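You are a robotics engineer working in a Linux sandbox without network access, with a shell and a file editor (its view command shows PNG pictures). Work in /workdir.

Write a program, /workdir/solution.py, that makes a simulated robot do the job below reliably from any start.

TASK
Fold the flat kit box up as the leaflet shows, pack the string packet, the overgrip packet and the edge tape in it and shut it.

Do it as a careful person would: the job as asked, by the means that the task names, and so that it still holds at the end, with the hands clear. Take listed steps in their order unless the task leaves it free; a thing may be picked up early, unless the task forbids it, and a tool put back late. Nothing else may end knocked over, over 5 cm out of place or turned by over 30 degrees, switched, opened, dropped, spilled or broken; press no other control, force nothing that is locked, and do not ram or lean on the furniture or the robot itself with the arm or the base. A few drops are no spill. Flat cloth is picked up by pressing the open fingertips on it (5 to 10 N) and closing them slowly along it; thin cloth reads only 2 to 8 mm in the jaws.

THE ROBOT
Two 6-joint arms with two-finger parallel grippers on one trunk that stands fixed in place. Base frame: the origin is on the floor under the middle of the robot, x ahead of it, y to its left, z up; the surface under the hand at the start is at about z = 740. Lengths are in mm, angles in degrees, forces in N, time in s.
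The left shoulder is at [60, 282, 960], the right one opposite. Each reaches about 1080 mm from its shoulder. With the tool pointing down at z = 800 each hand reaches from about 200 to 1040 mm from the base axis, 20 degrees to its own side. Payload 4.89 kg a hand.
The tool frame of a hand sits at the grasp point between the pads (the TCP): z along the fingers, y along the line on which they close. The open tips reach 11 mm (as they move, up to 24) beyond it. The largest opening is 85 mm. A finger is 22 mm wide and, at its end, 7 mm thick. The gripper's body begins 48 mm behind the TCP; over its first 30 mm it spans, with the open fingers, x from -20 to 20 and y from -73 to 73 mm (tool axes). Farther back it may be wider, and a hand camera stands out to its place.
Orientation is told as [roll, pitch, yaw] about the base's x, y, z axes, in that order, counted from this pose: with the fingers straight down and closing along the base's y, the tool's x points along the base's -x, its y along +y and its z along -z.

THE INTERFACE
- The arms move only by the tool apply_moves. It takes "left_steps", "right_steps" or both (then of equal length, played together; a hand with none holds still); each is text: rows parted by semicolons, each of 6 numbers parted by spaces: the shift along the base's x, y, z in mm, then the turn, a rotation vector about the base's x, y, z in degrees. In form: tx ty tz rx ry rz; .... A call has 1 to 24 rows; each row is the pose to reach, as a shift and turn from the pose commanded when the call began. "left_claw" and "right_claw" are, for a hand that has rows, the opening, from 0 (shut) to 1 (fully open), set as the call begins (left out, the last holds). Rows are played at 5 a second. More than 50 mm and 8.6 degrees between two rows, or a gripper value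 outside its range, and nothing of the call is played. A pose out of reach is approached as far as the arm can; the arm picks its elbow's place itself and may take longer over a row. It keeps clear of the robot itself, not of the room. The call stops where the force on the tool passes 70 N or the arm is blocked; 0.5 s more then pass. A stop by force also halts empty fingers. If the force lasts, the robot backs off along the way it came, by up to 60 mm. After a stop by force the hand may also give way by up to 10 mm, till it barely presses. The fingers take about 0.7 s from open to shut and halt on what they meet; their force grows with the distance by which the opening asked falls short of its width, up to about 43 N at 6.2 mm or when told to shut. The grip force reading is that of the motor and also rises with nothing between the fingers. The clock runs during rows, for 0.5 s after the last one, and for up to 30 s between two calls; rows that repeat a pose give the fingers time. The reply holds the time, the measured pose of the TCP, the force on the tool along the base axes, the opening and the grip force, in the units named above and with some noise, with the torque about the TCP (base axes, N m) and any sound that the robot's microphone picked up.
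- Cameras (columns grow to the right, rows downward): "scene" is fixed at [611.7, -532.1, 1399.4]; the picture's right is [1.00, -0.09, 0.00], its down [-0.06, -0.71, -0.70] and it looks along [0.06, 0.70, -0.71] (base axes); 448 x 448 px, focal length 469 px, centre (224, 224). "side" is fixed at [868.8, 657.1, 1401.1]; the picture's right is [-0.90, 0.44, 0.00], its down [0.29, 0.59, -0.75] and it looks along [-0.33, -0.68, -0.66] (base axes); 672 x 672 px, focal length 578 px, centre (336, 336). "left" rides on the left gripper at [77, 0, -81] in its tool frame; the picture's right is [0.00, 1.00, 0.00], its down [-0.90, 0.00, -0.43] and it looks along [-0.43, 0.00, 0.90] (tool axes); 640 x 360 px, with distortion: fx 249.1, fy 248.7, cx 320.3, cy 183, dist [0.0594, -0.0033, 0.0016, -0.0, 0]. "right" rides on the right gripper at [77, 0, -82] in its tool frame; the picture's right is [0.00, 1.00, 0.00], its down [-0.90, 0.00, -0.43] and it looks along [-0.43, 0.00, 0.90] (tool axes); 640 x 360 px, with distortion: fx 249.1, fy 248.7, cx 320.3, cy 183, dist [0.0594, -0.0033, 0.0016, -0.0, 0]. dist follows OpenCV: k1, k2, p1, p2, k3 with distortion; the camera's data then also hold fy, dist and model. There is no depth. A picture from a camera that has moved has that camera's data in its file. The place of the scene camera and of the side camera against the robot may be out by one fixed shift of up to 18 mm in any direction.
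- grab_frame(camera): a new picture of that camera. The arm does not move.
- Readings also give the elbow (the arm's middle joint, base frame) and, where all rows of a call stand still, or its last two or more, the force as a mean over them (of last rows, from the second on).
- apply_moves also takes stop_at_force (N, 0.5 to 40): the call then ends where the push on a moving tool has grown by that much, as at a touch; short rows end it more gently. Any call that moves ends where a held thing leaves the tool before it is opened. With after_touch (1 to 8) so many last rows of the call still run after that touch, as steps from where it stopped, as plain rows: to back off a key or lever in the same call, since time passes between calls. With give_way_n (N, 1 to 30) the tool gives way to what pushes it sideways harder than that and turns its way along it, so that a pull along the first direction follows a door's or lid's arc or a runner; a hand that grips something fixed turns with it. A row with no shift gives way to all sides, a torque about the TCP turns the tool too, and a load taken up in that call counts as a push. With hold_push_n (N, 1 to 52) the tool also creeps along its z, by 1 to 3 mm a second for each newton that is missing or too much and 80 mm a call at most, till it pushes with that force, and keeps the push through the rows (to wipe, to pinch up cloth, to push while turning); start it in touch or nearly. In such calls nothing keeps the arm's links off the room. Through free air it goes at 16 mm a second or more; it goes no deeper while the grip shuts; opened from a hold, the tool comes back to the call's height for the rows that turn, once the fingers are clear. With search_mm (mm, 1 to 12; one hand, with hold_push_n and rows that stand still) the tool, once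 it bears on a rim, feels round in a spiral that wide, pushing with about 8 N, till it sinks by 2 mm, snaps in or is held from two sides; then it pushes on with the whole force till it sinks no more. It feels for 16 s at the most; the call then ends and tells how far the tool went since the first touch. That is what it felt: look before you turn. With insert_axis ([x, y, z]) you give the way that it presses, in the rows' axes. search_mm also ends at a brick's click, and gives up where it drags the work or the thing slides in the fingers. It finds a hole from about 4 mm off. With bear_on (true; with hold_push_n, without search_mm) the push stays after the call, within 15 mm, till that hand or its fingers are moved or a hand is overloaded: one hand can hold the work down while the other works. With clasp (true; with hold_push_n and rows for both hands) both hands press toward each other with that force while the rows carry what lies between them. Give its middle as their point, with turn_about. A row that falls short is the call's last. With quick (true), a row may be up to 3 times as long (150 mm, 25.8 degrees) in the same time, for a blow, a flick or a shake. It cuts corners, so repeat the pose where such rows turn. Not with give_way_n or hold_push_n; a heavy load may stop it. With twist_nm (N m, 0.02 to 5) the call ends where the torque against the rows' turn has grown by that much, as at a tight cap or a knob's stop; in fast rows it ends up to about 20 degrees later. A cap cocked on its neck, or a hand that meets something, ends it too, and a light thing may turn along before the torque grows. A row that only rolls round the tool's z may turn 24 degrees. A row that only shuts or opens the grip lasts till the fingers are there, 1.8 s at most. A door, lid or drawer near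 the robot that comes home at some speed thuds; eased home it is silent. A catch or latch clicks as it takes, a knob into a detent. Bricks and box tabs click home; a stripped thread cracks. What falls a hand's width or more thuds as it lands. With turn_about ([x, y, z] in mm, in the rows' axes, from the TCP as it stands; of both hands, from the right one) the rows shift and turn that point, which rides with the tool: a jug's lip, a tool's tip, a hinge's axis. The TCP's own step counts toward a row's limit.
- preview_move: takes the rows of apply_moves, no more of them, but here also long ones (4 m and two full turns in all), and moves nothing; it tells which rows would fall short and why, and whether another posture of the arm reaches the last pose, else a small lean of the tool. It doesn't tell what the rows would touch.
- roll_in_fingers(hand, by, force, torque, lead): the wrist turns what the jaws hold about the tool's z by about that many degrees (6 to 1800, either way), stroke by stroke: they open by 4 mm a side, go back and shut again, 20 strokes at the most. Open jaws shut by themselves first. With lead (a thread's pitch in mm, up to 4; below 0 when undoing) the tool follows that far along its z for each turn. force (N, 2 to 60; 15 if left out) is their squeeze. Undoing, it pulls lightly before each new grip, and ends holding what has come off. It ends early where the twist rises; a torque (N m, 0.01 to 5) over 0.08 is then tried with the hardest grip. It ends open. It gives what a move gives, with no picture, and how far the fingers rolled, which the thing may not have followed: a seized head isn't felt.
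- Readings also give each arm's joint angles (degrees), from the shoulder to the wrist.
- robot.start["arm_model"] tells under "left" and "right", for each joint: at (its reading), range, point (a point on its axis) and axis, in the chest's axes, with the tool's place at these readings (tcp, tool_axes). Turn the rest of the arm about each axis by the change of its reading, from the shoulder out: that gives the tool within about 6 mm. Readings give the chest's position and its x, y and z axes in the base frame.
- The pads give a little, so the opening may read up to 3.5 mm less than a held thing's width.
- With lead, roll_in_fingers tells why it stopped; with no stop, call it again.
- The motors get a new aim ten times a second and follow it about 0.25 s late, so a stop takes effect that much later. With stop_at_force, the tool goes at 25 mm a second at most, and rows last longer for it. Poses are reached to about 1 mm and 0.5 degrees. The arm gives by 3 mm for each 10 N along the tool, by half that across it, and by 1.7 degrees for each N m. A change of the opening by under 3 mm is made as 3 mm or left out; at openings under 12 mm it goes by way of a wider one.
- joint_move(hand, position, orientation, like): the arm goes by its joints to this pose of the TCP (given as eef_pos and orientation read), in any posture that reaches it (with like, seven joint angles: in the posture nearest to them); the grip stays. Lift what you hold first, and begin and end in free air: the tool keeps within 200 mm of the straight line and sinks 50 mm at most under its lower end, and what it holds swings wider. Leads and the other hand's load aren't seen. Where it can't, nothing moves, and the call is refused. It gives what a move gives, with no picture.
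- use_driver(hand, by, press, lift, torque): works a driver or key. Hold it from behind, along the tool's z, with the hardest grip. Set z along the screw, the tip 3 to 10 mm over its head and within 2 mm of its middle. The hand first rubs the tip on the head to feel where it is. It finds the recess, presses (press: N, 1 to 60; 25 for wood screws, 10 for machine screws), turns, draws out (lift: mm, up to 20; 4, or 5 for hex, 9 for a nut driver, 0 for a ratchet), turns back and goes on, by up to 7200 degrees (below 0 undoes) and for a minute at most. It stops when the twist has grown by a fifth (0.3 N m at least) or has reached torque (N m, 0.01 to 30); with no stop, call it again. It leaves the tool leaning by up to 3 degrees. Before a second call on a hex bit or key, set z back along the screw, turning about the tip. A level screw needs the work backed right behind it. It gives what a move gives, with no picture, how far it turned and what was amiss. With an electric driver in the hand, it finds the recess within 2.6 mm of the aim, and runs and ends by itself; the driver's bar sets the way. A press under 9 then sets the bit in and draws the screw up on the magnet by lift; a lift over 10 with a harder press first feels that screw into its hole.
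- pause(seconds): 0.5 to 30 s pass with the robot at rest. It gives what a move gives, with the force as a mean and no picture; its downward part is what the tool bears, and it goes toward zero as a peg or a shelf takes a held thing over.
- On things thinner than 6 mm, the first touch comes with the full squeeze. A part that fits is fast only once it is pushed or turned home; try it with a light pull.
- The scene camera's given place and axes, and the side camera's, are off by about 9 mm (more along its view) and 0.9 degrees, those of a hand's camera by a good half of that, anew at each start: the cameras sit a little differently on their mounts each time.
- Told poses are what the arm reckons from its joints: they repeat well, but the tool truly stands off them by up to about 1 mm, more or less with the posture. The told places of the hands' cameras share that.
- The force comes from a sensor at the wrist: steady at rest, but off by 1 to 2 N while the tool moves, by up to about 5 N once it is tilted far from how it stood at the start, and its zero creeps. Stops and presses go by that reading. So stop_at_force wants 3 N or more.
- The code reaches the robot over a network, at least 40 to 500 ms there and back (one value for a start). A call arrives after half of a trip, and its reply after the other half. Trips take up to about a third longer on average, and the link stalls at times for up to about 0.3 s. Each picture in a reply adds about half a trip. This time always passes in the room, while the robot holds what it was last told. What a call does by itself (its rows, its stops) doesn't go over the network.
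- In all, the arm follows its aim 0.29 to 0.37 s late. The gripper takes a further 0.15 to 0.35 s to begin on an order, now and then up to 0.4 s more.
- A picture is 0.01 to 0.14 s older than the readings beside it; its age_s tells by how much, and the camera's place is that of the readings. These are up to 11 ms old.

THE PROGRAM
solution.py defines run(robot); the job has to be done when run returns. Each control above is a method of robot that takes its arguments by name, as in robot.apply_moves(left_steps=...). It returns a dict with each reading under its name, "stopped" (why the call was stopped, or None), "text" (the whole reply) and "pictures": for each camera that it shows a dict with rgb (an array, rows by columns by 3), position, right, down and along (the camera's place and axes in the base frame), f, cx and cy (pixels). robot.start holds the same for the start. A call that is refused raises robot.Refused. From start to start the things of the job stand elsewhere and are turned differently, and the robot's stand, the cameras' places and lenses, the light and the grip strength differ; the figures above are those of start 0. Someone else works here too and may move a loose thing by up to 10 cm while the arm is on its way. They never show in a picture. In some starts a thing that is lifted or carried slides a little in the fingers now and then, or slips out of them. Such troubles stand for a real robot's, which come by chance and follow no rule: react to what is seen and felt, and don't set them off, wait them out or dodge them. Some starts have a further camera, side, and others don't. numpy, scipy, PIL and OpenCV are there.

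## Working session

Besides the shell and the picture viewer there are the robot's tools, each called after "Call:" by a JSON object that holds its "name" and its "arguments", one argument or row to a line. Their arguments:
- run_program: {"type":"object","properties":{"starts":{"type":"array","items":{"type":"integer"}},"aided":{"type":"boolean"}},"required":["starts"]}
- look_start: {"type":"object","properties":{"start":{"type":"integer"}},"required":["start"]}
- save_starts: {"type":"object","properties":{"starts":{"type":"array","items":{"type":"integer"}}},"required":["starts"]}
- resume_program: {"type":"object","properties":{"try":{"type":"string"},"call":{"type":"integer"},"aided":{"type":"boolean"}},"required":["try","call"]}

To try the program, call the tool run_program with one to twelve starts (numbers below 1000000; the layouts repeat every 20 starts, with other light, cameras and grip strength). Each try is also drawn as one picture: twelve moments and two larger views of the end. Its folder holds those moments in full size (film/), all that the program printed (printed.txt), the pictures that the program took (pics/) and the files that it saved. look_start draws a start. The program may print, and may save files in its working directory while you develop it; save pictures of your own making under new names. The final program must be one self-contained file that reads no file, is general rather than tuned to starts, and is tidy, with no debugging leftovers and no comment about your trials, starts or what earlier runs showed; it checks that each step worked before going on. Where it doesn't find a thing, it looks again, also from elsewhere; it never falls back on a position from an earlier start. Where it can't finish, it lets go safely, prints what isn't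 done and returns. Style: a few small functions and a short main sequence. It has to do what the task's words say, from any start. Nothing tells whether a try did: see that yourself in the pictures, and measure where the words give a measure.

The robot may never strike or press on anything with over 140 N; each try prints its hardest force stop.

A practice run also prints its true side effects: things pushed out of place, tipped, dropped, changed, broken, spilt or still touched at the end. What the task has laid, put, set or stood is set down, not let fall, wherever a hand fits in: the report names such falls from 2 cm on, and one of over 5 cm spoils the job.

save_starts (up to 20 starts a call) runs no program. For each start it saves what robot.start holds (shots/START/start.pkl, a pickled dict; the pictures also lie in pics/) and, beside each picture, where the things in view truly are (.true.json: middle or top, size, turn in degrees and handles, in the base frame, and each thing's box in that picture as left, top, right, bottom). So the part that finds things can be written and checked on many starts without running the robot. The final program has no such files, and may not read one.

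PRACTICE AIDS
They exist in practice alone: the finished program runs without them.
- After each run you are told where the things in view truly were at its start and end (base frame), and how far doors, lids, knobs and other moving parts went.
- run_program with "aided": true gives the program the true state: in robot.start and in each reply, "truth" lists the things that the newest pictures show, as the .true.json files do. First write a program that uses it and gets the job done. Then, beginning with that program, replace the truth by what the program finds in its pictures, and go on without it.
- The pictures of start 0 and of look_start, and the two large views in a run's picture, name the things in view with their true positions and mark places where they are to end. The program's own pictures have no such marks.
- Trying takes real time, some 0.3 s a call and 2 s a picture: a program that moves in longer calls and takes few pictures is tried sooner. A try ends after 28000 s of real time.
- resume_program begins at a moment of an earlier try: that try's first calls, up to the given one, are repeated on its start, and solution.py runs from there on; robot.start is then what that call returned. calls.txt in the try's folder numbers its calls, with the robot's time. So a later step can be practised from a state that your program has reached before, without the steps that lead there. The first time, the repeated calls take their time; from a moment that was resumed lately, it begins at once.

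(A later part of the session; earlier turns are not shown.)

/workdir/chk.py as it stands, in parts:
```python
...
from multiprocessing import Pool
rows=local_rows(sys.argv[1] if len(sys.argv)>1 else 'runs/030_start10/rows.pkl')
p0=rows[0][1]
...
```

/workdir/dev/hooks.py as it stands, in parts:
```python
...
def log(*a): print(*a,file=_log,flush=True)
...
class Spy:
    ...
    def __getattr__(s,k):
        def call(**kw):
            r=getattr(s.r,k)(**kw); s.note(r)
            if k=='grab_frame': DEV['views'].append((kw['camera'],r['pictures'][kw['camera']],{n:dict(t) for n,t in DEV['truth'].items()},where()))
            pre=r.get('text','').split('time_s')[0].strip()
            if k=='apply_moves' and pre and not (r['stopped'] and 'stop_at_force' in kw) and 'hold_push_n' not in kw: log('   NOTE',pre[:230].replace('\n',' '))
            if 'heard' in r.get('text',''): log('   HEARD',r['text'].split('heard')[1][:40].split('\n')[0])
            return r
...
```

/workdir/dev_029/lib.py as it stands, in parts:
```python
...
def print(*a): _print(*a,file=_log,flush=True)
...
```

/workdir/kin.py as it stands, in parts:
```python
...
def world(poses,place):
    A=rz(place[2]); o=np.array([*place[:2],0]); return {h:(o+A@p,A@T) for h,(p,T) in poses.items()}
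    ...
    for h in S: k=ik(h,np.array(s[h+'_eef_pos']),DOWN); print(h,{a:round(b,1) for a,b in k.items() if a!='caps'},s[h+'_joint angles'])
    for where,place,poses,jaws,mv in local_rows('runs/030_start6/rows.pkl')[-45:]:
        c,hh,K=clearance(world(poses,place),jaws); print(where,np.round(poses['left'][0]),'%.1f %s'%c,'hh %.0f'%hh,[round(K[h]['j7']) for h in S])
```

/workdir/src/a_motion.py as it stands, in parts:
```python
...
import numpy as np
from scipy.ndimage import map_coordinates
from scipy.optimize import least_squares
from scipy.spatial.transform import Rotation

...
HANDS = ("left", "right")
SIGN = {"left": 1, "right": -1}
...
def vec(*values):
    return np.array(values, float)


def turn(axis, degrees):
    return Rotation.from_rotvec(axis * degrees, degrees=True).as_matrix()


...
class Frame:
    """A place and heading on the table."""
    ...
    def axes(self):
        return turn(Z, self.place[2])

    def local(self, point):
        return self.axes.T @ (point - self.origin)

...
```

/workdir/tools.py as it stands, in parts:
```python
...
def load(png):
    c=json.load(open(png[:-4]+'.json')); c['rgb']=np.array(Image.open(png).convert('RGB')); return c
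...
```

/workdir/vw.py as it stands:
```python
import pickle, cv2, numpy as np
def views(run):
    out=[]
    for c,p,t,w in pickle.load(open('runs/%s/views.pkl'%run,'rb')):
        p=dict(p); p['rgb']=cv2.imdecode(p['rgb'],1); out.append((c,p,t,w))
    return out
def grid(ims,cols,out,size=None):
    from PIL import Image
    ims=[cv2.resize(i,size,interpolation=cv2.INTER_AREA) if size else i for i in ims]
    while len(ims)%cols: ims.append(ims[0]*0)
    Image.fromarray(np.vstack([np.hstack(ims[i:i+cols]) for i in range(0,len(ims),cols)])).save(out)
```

```bash
cd /workdir; python3 - <<'EOF'
from vw import *
def scat(im):
    f=cv2.GaussianBlur(im.astype('float32'),(0,0),0.8).reshape(-1,3); L=np.log(f+4)
    c=np.stack([L[:,0]-L[:,1],L[:,1]-L[:,2]],1); k=f.max(1)>25
    br=f[:,2]>np.percentile(f[:,2],60); ref=np.median(c[br],0)
    c=c-ref; out=np.full((320,320,3),255,'uint8')
    for g in np.arange(-.6,1.01,.2):
        p=int((g+.6)*200); col=(0,0,0) if abs(g)<.01 else (210,210,210); cv2.line(out,(p,0),(p,319),col); cv2.line(out,(0,319-p),(319,319-p),col)
    p=((c[k]+.6)*200).astype(int).clip(0,319); out[319-p[:,1],p[:,0]]=f[k]*0.9
    cv2.putText(out,'%.2f %.2f'%tuple(ref),(5,15),0,.45,(0,0,0))
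    return out
V=views('030_start10'); V13=views('030_start13'); V6=views('030_start6')
ims=[v[1]['rgb'] for v in (V[0],V[3],V[34],V[35],V13[16],V13[17],V6[16],V6[17])]
for i in (0,1,2,4,5,6,8,9,12,16,18,19):
    ims.append(pickle.load(open('shots/%d/start.pkl'%i,'rb'))['pictures']['right']['rgb'])
grid([scat(i) for i in ims],5,'pics/t2.png')
EOF
```

```text
(no output)
```

View /workdir/pics/t2.png

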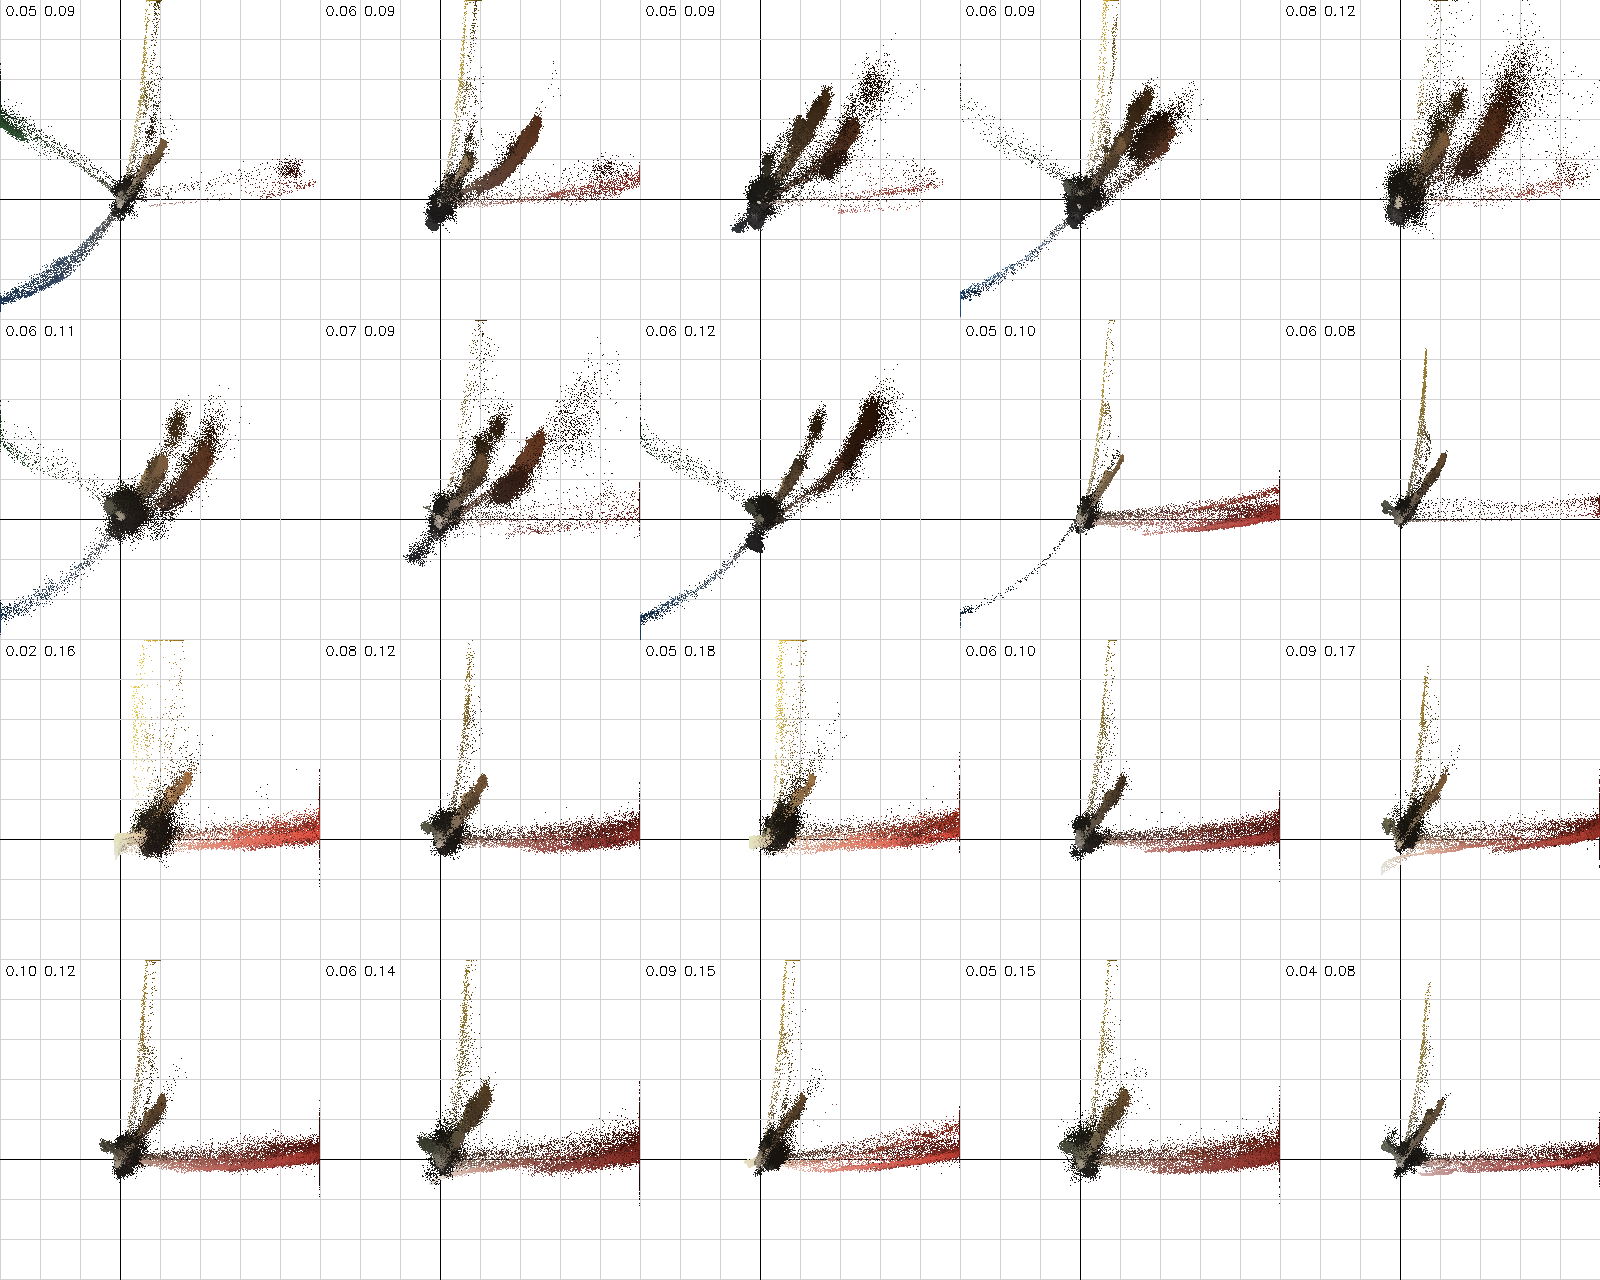

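```bash
cd /workdir; cat > src/b_vision.py <<'EOF'
# ---------------------------------------------------------------- the things

Panel = namedtuple("Panel", "parent out hinge corners")


def prism(outline, height):
    return np.array([(u, v, z) for u, v in outline for z in (0, height)], float)


def both_sides(*outline):
    return [(u, side * v) for u, v in outline for side in (1, -1)]


def blank():
    """The panels as they lie in the flat blank: each hinges on its parent, `hinge` mm along `out`."""
    panels = {
        "floor": (None, X, 0, both_sides((-69, 96.5), (69, 96.5))),
        "front wall": ("floor", -X, 69, both_sides((-68, 96), (-113, 96))),
        "wall top": ("front wall", -X, 112, both_sides((-111, 96), (-119.5, 96))),
        "inner wall": ("wall top", -X, 118.7, both_sides((-118, 94), (-159, 94))),
        "back wall": ("floor", X, 69, both_sides((68, 96), (113, 96))),
        "lid": ("back wall", X, 112.2, both_sides((111, 92), (241, 92))),
        "flap": ("lid", X, 240.3, both_sides((239.5, 90), (274.5, 85))),
    }
    for hand, side in SIGN.items():
        for name, parent, out, hinge, outline in (
            ("side", "floor", side * Y, 96.5, [(-66, 95.5), (66, 95.5), (66, 139.5), (-66, 139.5)]),
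            ("front ear", hand + " side", -X, 65.8, [(-65, 98.5), (-120.5, 98.5), (-120.5, 127), (-101, 137.5), (-65, 137.5)]),
            ("back ear", hand + " side", X, 65.8, [(65, 98.5), (116.5, 98.5), (116.5, 127), (97, 137.5), (65, 137.5)]),
            ("wing", "lid", side * Y, 92, [(119, 91), (133, 113), (157, 126), (220, 126), (233, 91)]),
        ):
            panels[hand + " " + name] = parent, out, hinge, [(u, side * v) for u, v in outline]
    return {name: Panel(*panel[:3], prism(panel[3], 3)) for name, panel in panels.items()}


PANELS = blank()


class Box(Frame):
    """The kit box: its place and the angle of every crease."""

    hue = 58

    def __init__(self, x, y, yaw):
        super().__init__(x, y, yaw)
        self.angles = dict.fromkeys(PANELS, 0.0)

    def solids(self):
        """The corners of each panel in the box's frame."""
        placed = {None: (np.eye(3), 0 * Z)}
        for name, panel in PANELS.items():
            rotation, shift = placed[panel.parent]
            bend = turn(np.cross(panel.out, Z), self.angles[name])
            pivot = panel.hinge * panel.out + 1.5 * Z
            placed[name] = rotation @ bend, shift + rotation @ (pivot - bend @ pivot)
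        return [panel.corners @ placed[name][0].T + placed[name][1] for name, panel in PANELS.items()]


# ---------------------------------------------------------------- seeing

class View:
    """A hand camera's picture, with its colours taken relative to the bare table."""

    def __init__(self, picture, mount):
        self.mount = mount
        self.position = np.array(picture["position"], float)
        self.axes = np.array([picture["right"], picture["down"], picture["along"]], float)
        self.focus, self.centre = vec(picture["f"], picture["fy"]), vec(picture["cx"], picture["cy"])
        lens = np.array([[self.focus[0], 0, self.centre[0]], [0, self.focus[1], self.centre[1]], Z])
        self.rgb = cv2.undistort(picture["rgb"], lens, np.array(picture["dist"], float)).astype(np.float32)
        smooth = cv2.GaussianBlur(self.rgb, (0, 0), 0.8)
        chroma = -np.diff(np.log(smooth + 4), axis=2)
        peak, blue = smooth.max(axis=2), smooth[..., 2]
        bare = (blue > np.percentile(blue, 55)) & (peak < 250)
        self.chroma = chroma - np.median(chroma[bare if bare.sum() > 2000 else peak >= 250], axis=0)
        self.lit = peak > 0.2 * np.percentile(peak, 80)
        self.masks = {}

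    def project(self, points):
        seen = (points - self.position) @ self.axes.T @ turn(self.mount[3:], 1) + self.mount[:3]
        return self.centre + self.focus * seen[..., :2] / np.maximum(seen[..., 2:], 1)

    def mask(self, hue):
        """1 where the picture has this hue, -1 where it shows the table, 0 for anything else."""
        if hue not in self.masks:
            tint, off = np.moveaxis(self.chroma @ turn(Z, hue)[:2, :2], 2, 0)
            own = (tint > 0.12) & (np.abs(off) < 0.05 + 0.12 * tint)
            table = (np.abs(tint) <= 0.12) & (np.abs(off) < 0.1)
            self.masks[hue] = (own.astype(np.float32) - table) * self.lit
        return self.masks[hue]


def sample(image, pixels):
    return cv2.remap(image, pixels.astype(np.float32), None, cv2.INTER_LINEAR)


def silhouette(view, thing):
    """Points on the outline of a thing in a view, as weights on its corners, and their normals."""
    solids = [view.project(thing.world(corners)) for corners in thing.solids()]
    hulls = [ConvexHull(pixels) for pixels in solids]
    corners, first, weights, normals = np.vstack(solids), 0, [], []
    for hull in hulls:
        for ends, line in zip(hull.simplices + first, hull.equations):
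            count = min(60, int(np.linalg.norm(np.diff(corners[ends], axis=0)) / 5))
            share = (np.arange(count) + 0.5) / max(count, 1)
            weights.append(np.zeros((count, len(corners))))
            weights[-1][:, ends] = np.stack([share, 1 - share], axis=1)
            normals.append(np.tile(line[:2], (count, 1)))
        first += len(hull.points)
    weights, normals = np.vstack(weights), np.vstack(normals)
    free = np.ones(len(weights), bool)
    for hull in hulls:
        for reach in (0.3, 6):
            outside = (weights @ corners + reach * normals) @ hull.equations[:, :2].T + hull.equations[:, 2]
            free &= outside.max(axis=1) > 0
    return weights[free], normals[free]


def find_edges(view, thing, reach):
    """Match the thing's outline to the nearest edges between its colour and the table."""
    weights, normals = silhouette(view, thing)
    pixels = weights @ view.project(thing.world(np.vstack(thing.solids())))
    steps = np.arange(-reach, reach + 1)
    inner, outer = (np.mean([sample(view.mask(thing.hue), pixels[:, None] + (steps + d)[:, None] * normals[:, None])
                             for d in band], axis=0) for band in ((-2, -3, -4), (2, 3, 4)))
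    quality = np.minimum(inner, -outer) + 0.01 * (inner - outer) - 0.004 * np.abs(steps)
    found = quality.max(axis=1) > 0.6
    weights, normals = weights[found], normals[found]
    pixels = pixels[found] + steps[quality[found].argmax(axis=1), None] * normals
    for _ in range(2 * found.any()):
        colours = sample(view.rgb, pixels[:, None] + np.arange(-3.5, 3.6, 0.5)[:, None] * normals[:, None])
        contrast = colours[:, :2].mean(axis=1) - colours[:, -2:].mean(axis=1)
        share = np.einsum("nkc,nc->nk", colours - colours[:, -2:].mean(axis=1, keepdims=True), contrast)
        share = np.clip(share / (np.sum(contrast ** 2, axis=1, keepdims=True) + 1), 0, 1)
        pixels = pixels + (share.sum(axis=1, keepdims=True) / 2 - 3.75) * normals
    return weights, normals, pixels


def fit(views, thing, creases=(), mounts=()):
    """Lay the thing's outline on its edges by tuning its place, these creases and these camera mounts."""
    def apply(values):
        thing.place = values[:3].copy()
        if creases:
            thing.angles.update(zip(creases, values[3:]))
        for mount, part in zip(mounts, values[3 + len(creases):].reshape(-1, 6)):
            mount[:] = part

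    def errors(values):
        apply(values)
        corners = thing.world(np.vstack(thing.solids()))
        gaps = [np.sum((weights @ view.project(corners) - pixels) * normals, axis=1)
                for view, (weights, normals, pixels) in zip(views, edges)]
        return np.concatenate(gaps + [(values - start) / doubt])

    start = values = np.concatenate([thing.place, [thing.angles[name] for name in creases], *mounts])
    doubt = np.array([30] * 3 + [10] * len(creases) + [8, 8, 8, 1, 1, 1] * len(mounts))
    for reach in (20, 10, 5, 3):
        edges = [find_edges(view, thing, reach) for view in views]
        values = least_squares(errors, values, loss="cauchy", f_scale=reach / 4, x_scale=doubt, ftol=1e-4).x
        apply(values)
    return errors(values)


def overlap(views, thing):
    """How many pixels within the thing's outline have its colour, and how many show the table."""
    own = table = 0
    solids = [thing.world(corners) for corners in thing.solids()]
    for view in views:
        inside = np.zeros(view.lit.shape, np.uint8)
        for corners in solids:
            cv2.fillConvexPoly(inside, cv2.convexHull(view.project(corners).round().astype(np.int32)), 1)
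        seen = view.mask(thing.hue)[inside > 0]
        own, table = own + np.sum(seen > 0), table + np.sum(seen < 0)
    return own, table


def search(views, thing, span, swing):
    """Move the thing to the place within `span` mm and `swing` degrees that covers its colour best."""
    solids, random = thing.solids(), np.random.default_rng(0)
    sizes = np.array([ConvexHull(corners).volume for corners in solids])
    points = np.vstack([random.dirichlet([0.3] * len(corners), int(1 + 400 * size / sizes.sum())) @ corners
                        for corners, size in zip(solids, sizes)])
    for count in (12, 4):
        shifts = np.stack(np.meshgrid(*[np.linspace(-span, span, 2 * count + 1)] * 2, 0), axis=-1).reshape(-1, 1, 3)
        best = []
        for yaw in thing.place[2] + np.linspace(-swing, swing, count + 1):
            placed = Frame(*thing.place[:2], yaw).world(points) + shifts
            score = sum(sample(view.mask(thing.hue), view.project(placed)).sum(axis=1) for view in views)
            best.append((score.max(), *(thing.place[:2] + shifts[score.argmax(), 0, :2]), yaw))
        thing.place = vec(*max(best)[1:])
        span, swing = span / count, 1.5 * swing / count


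EOF
python3 - <<'EOF'
s=open('/workdir/src/a_motion.py').read()
s=s.replace("from scipy.ndimage import map_coordinates\n","").replace("from scipy.spatial.transform","from scipy.spatial import ConvexHull\nfrom scipy.spatial.transform")
s=s.replace('''    def local(self, point):''','''    def world(self, points):
        return self.origin + points @ self.axes.T

    def local(self, point):''')
open('/workdir/src/a_motion.py','w').write(s)
EOF
cat > vt.py <<'EOF'
from vw import *
import time
exec(open('src/a_motion.py').read()+open('src/b_vision.py').read())
def true_place(T):
    b=T['flat kit box']; yaw=b['yaw']+90
    ax=[np.degrees(np.arctan2(*T[k]['axis'][1::-1]))+d for k,d in(('back wall',90),('front wall',-90),('left side',0)) if k in T and abs(T[k]['t']-b['t'])<0.01]
    return vec(*b['centre'][:2],np.mean(ax+[yaw]))
def calib(V,verbose=True):
    M={h:np.zeros(6) for h in HANDS}; W=[View(p,M[c]) for c,p,t,w in V[:6]]
    box=Box(540,0,0); t=time.time(); search(W[:2],box,200,54); a=box.place.copy(); t1=time.time()
    fit(W[:2],box); b=box.place.copy()
    e=fit(W,box,mounts=list(M.values()))
    if verbose: print('search',a.round(1),'fit',b.round(1),'cal',box.place.round(2),'true',true_place(V[5][2]).round(2),'n',len(e),'rms %.2f'%np.median(abs(e)),'t %.1f %.1f'%(t1-t,time.time()-t1),[m.round(2) for m in M.values()])
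    return M,W,box
def overlay(v,thing):
    im=cv2.resize(v.rgb.astype('uint8'),None,fx=2,fy=2,interpolation=cv2.INTER_CUBIC)
    w,n=silhouette(v,thing)
    for p in w@v.project(thing.world(np.vstack(thing.solids()))): cv2.circle(im,tuple(((p*2+.5)*8).astype(int).tolist()),8,(0,0,255),-1,cv2.LINE_AA,3)
    return im
if __name__=='__main__':
    for run in ('030_start10','030_start13','030_start6'):
        M,W,box=calib(views(run))
    u=np.arange(-175,290,1/3); v=np.arange(150,-150,-1/3)
    P=np.stack(np.broadcast_arrays(u[None,:],v[:,None],3.),-1)
    M,W,box=calib(views('030_start10'))
    ims=[sample(w.rgb,w.project(box.world(P))) for w in W[4:6]]
    im=np.vstack([ims[0][:450],ims[1][450:]]).astype('uint8').copy()
    for c in box.solids():
        h=cv2.convexHull(np.stack([(c[:,0]+175)*3,(150-c[:,1])*3],1).round().astype('int32')); cv2.polylines(im,[h],True,(0,0,255),1)
    grid([im],1,'pics/t.png')
EOF
python3 vt.py
```

```text
search [469.2 -58.3 -27. ] fit [466.6 -55.2 -26.5] cal [470.46 -56.96 -25.43] true [470.   -58.   -25.65] n 915 rms 0.31 t 0.5 0.5 [array([ 2.17, -4.39,  4.88,  0.39,  0.11, -0.13]), array([ 0.87, -5.4 ,  6.34, -0.23,  0.42, -0.42])]
search [627.5  50.    0. ] fit [626.5  50.6  -0. ] cal [ 6.3337e+02  5.3870e+01 -1.0000e-02] true [635.  53.   0.] n 901 rms 0.40 t 0.5 0.5 [array([-1.69, -6.75,  7.42,  0.05,  0.33, -0.31]), array([-1.13, -7.71, -4.52,  0.4 ,  0.3 ,  0.17])]
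search [573.3 -45.8  32.6] fit [573.7 -43.2  33.9] cal [578.44 -44.17  34.16] true [579.   -44.    34.01] n 953 rms 0.35 t 0.5 0.5 [array([ 1.32, -1.22, -3.78, -0.09, -0.14, -0.52]), array([ 3.55, -6.16, -5.48,  0.36,  0.56, -0.05])]
search [469.2 -58.3 -27. ] fit [466.6 -55.2 -26.5] cal [470.46 -56.96 -25.43] true [470.   -58.   -25.65] n 915 rms 0.31 t 0.5 0.5 [array([ 2.17, -4.39,  4.88,  0.39,  0.11, -0.13]), array([ 0.87, -5.4 ,  6.34, -0.23,  0.42, -0.42])]
```

View /workdir/pics/t.png

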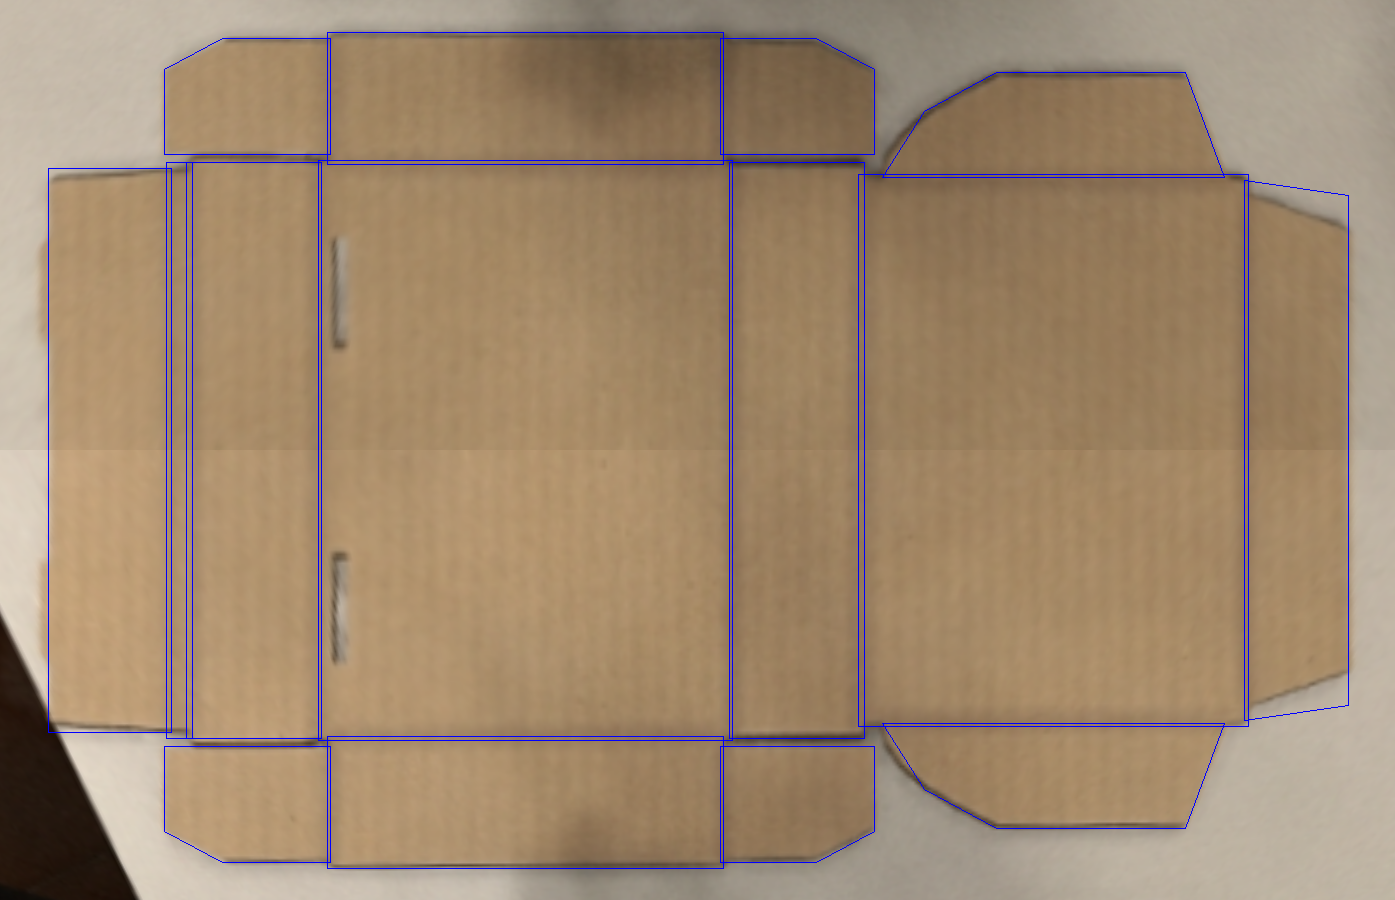

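```bash
cd /workdir; python3 - <<'EOF'
s=open('src/b_vision.py').read()
s=s.replace("both_sides((-68, 96), (-113, 96))","both_sides((-68, 97.5), (-113, 97.5))").replace("both_sides((-111, 96), (-119.5, 96))","both_sides((-111, 93.3), (-119.5, 93.3))").replace("both_sides((-118, 94), (-159, 94))","both_sides((-118, 93.3), (-158.8, 90.5))").replace("both_sides((239.5, 90), (274.5, 85))","both_sides((239.5, 86), (274.5, 74))")
s=s.replace('''[(119, 91), (133, 113), (157, 126), (220, 126), (233, 91)]),''','''[(118.5, 91), (121, 99), (135, 114), (157, 126), (220, 126), (233, 91)]),
            ("tab", "inner wall", -X, 159, [(-158, 36), (-162, 38), (-162, 68), (-158, 70)]),''')
open('src/b_vision.py','w').write(s)
EOF
cat > vt2.py <<'EOF'
from vt import *
names=[n for n,p in PANELS.items() for _ in p.corners]; C=np.vstack([p.corners for p in PANELS.values()])
acc={}
for run in ('030_start10','030_start13','030_start6'):
    M,W,box=calib(views(run))
    for v in W:
        w,n,px=find_edges(v,box,3); P=w@C; cur=v.project(box.world(P))
        for i in range(len(w)):
            a,b=np.nonzero(w[i])[0]; d=C[b]-C[a]
            if np.linalg.norm(d[:2])<5: continue
            nn=np.array([d[1],-d[0],0])/np.linalg.norm(d[:2]); g=(v.project(box.world(P[i]+nn))-cur[i])@n[i]
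            k=(names[a].replace('left ','').replace('right ',''),)+tuple(sorted([(C[a][0],abs(C[a][1])),(C[b][0],abs(C[b][1]))]))
            acc.setdefault(k,{0:[],3:[]})[int(round(P[i][2]/3)*3)].append(((px[i]-cur[i])@n[i])/abs(g))
for k,d in sorted(acc.items()): print(k[0],np.array(k[1:]).tolist(),*['z%d n=%d %.2f'%(z,len(e),np.median(e)) for z,e in d.items() if e])
EOF
python3 vt2.py
```

```text
search [469.2 -54.2 -27. ] fit [466.  -54.6 -26.7] cal [470.52 -56.95 -25.47] true [470.   -58.   -25.65] n 930 rms 0.31 t 0.5 0.5 [array([ 2.58, -4.78,  4.87,  0.46,  0.17, -0.18]), array([ 0.4 , -5.69,  6.33, -0.18,  0.35, -0.37])]
search [627.5  50.    0. ] fit [ 6.271e+02  5.060e+01 -1.000e-01] cal [6.333e+02 5.389e+01 4.000e-02] true [635.  53.   0.] n 910 rms 0.37 t 0.5 0.5 [array([-1.06, -7.2 ,  7.43,  0.14,  0.42, -0.41]), array([-1.63, -7.95, -4.59,  0.44,  0.26,  0.15])]
search [573.3 -41.7  32.6] fit [574.  -43.   33.9] cal [578.45 -44.17  34.12] true [579.   -44.    34.01] n 967 rms 0.33 t 0.4 0.5 [array([ 1.64, -1.74, -3.96,  0.  , -0.12, -0.54]), array([ 3.22, -6.33, -5.5 ,  0.41,  0.5 ,  0.06])]
back ear [[65.0, 137.5], [97.0, 137.5]] z0 n=44 -0.12 z3 n=92 -0.27
back ear [[97.0, 137.5], [116.5, 127.0]] z0 n=26 0.12 z3 n=67 0.10
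back ear [[116.5, 98.5], [116.5, 127.0]] z3 n=95 0.23
flap [[239.5, 86.0], [274.5, 74.0]] z0 n=26 1.33 z3 n=98 1.19
flap [[274.5, 74.0], [274.5, 74.0]] z3 n=227 -0.15
front ear [[-120.5, 98.5], [-120.5, 127.0]] z0 n=23 0.58 z3 n=74 0.20
front ear [[-120.5, 127.0], [-101.0, 137.5]] z0 n=10 0.23 z3 n=61 -0.21
front ear [[-101.0, 137.5], [-65.0, 137.5]] z0 n=55 0.02 z3 n=100 -0.22
front wall [[-113.0, 97.5], [-113.0, 97.5]] z0 n=2 2.02 z3 n=6 -1.86
inner wall [[-158.8, 90.5], [-158.8, 90.5]] z0 n=47 0.43 z3 n=125 0.18
inner wall [[-158.8, 90.5], [-118.0, 93.3]] z0 n=53 0.66 z3 n=114 0.30
lid [[111.0, 92.0], [241.0, 92.0]] z0 n=9 0.11 z3 n=32 0.52
lid [[241.0, 92.0], [241.0, 92.0]] z3 n=30 0.11
side [[-66.0, 139.5], [66.0, 139.5]] z0 n=189 -0.24 z3 n=520 -0.33
side [[66.0, 95.5], [66.0, 139.5]] z3 n=1 3.19
tab [[-162.0, 38.0], [-162.0, 68.0]] z0 n=21 0.52 z3 n=59 -0.05
wing [[118.5, 91.0], [121.0, 99.0]] z0 n=8 -1.48
wing [[121.0, 99.0], [135.0, 114.0]] z0 n=35 1.70 z3 n=25 1.28
wing [[135.0, 114.0], [157.0, 126.0]] z0 n=60 1.09 z3 n=34 0.73
wing [[157.0, 126.0], [220.0, 126.0]] z0 n=85 0.60 z3 n=161 0.55
wing [[220.0, 126.0], [233.0, 91.0]] z3 n=149 0.28
```

```bash
cd /workdir; python3 - <<'EOF'
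s=open('src/b_vision.py').read()
s=s.replace("both_sides((-118, 93.3), (-158.8, 90.5))","both_sides((-118, 93.5), (-159, 91))").replace("(-111, 93.3), (-119.5, 93.3)","(-111, 93.5), (-119.5, 93.5)").replace("both_sides((239.5, 86), (274.5, 74))","both_sides((239.5, 87), (274.5, 75))")
s=s.replace("(66, 139.5), (-66, 139.5)","(66, 139.2), (-66, 139.2)").replace("[(118.5, 91), (121, 99), (135, 114), (157, 126), (220, 126), (233, 91)]","[(118.5, 91), (121, 100), (134.5, 115), (157, 126.5), (220, 126.5), (233, 91)]")
s+='''def gauge(views, box, creases):
    """Swing each of these creases to the angle at which the outline covers the card best."""
    def score(name, angle):
        box.angles[name] = angle
        own, table = overlap(views, box)
        return own - table - 0.5 * abs(angle - before)

    for name in creases:
        before = box.angles[name]
        box.angles[name] = max([before, *range(0, 131, 6)], key=lambda angle: score(name, angle))


'''
open('src/b_vision.py','w').write(s)
EOF
cat > vt3.py <<'EOF'
from vt import *
STEPS=[{'left side':77,'left front ear':-7,'left back ear':-7},{'right side':77,'right front ear':-7,'right back ear':-7},{'left front ear':87,'left back ear':87},{'right front ear':87,'right back ear':87},
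{'front wall':89,'wall top':79,'inner wall':100,'left side':89,'right side':89},{},{'left wing':94},{'right wing':94},{'flap':72},{'back wall':34},{},{'back wall':87,'lid':91,'flap':88}]
TN={'left wing':'left lid wing','right wing':'right lid wing','flap':'lid flap'}
for run in sys.argv[1:]:
    V=views(run); M,W,box=calib(V)
    S=[v for v in V[6:] if 'survey' in v[3]]
    for k,(a,b) in enumerate(zip(S[::2],S[1::2])):
        t=time.time(); W=[View(p,M[c]) for c,p,_,_ in (a,b)]; T=b[2]
        if k==5: box.place[:2]-=45*box.axes[:2,0]
        box.angles.update(STEPS[k]); cr=list(STEPS[k])
        fit(W,box); gauge(W,box,cr); e=fit(W,box,cr)
        own,tab=overlap(W,box); d=box.place-true_place(T)
        print(k,'err',(box.axes[:2,:2].T@d[:2]).round(1),d[2].round(2),'n',len(e),'own',own,'tab %.3f'%(tab/own),'t%.1f'%(time.time()-t),' '.join('%s %.0f/%.0f'%(c,box.angles[c],T.get(TN.get(c,c),{'now':-99})['now']) for c in cr))
        if k in(3,4,9,11): grid([overlay(w,box)[:600] for w in W],1,'pics/o%s_%d.png'%(run[-2:],k))
EOF
sed -i 's/^import time/import time,sys/' vt.py; python3 vt3.py 030_start10 030_start13 030_start6
```

```text
search [469.2 -54.2 -27. ] fit [466.2 -54.5 -26.5] cal [470.6  -57.07 -25.53] true [470.   -58.   -25.65] n 930 rms 0.23 t 0.5 0.5 [array([ 2.58, -4.41,  4.84,  0.37,  0.15, -0.12]), array([ 0.28, -5.01,  6.45, -0.28,  0.3 , -0.28])]
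0 err [0.2 0.7] 0.51 n 352 own 95883 tab 0.032 t0.4 left side 76/77 left front ear 83/-7 left back ear -5/-7
1 err [-0.4  1.3] 0.39 n 337 own 88389 tab 0.027 t0.4 right side 76/77 right front ear 86/-9 right back ear -7/-9
2 err [-0.1  0.9] 0.45 n 354 own 87583 tab 0.031 t0.4 left front ear 91/88 left back ear 90/87
3 err [-0.7  1.1] 0.45 n 352 own 86188 tab 0.032 t0.4 right front ear 88/88 right back ear 91/88
4 err [0.4 1.2] 0.15 n 377 own 74139 tab 0.034 t0.5 front wall 91/89 wall top 81/79 inner wall 100/100 left side 90/89 right side 90/89
5 err [-0.3  0.9] 0.33 n 369 own 73872 tab 0.031 t0.3 
6 err [-0.2  0.6] 0.29 n 363 own 71289 tab 0.038 t0.3 left wing 92/94
7 err [0.5 0.9] 0.28 n 356 own 68761 tab 0.038 t0.3 right wing 94/94
8 err [0.1 1.4] 0.17 n 356 own 69235 tab 0.042 t0.3 flap 71/72
9 err [0.2 0.9] 0.43 n 331 own 73991 tab 0.055 t0.3 back wall 36/34
10 err [0.1 0.6] 0.52 n 332 own 74403 tab 0.056 t0.3 
11 err [0.2 0.4] 0.37 n 300 own 34000 tab 0.044 t0.4 back wall 86/87 lid 92/91 flap 88/88
search [627.5  50.    0. ] fit [6.271e+02 5.060e+01 1.000e-01] cal [6.3346e+02 5.3830e+01 5.0000e-02] true [635.  53.   0.] n 911 rms 0.28 t 0.4 0.5 [array([-0.97, -6.96,  7.38,  0.08,  0.42, -0.4 ]), array([-1.75, -7.52, -4.5 ,  0.37,  0.23,  0.16])]
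0 err [-1.   0.8] 0.05 n 345 own 99752 tab 0.029 t0.4 left side 77/76 left front ear -6/-7 left back ear -5/-7
1 err [-1.9  0.2] 0.18 n 333 own 91388 tab 0.027 t0.4 right side 77/76 right front ear 80/-8 right back ear -6/-8
2 err [-1.6  0.2] 0.17 n 342 own 90380 tab 0.026 t0.3 left front ear 89/88 left back ear 92/88
3 err [-1.3  1. ] 0.23 n 351 own 88955 tab 0.028 t0.3 right front ear 89/87 right back ear 88/87
4 err [-1.6  1.5] -0.57 n 319 own 79383 tab 0.027 t0.5 front wall 39/52 wall top 96/37 inner wall 100/73 left side 80/78 right side 69/78
5 err [-1.5  1.5] 0.02 n 285 own 79330 tab 0.026 t0.3 
6 err [-0.9  0.4] -0.05 n 262 own 76919 tab 0.028 t0.3 left wing 91/93
7 err [-0.9  1.3] -0.3 n 258 own 74183 tab 0.032 t0.3 right wing 94/94
search [573.3 -41.7  32.6] fit [574.1 -43.   33.8] cal [578.6  -44.16  34.05] true [579.   -44.    34.01] n 967 rms 0.24 t 0.3 0.4 [array([ 1.8 , -1.36, -3.87, -0.08, -0.1 , -0.48]), array([ 3.07, -5.89, -5.43,  0.34,  0.47,  0.1 ])]
0 err [-0.6 -0.2] 0.01 n 372 own 103309 tab 0.032 t0.4 left side 76/78 left front ear -8/-10 left back ear -7/-10
1 err [-0.9  0.2] -0.07 n 357 own 95536 tab 0.030 t0.4 right side 76/77 right front ear -6/-7 right back ear -5/-7
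2 err [-0.4 -0. ] -0.13 n 360 own 93825 tab 0.032 t0.3 left front ear 91/88 left back ear 92/88
3 err [-0.7  0.3] -0.12 n 371 own 92190 tab 0.030 t0.3 right front ear 90/88 right back ear 89/88
```

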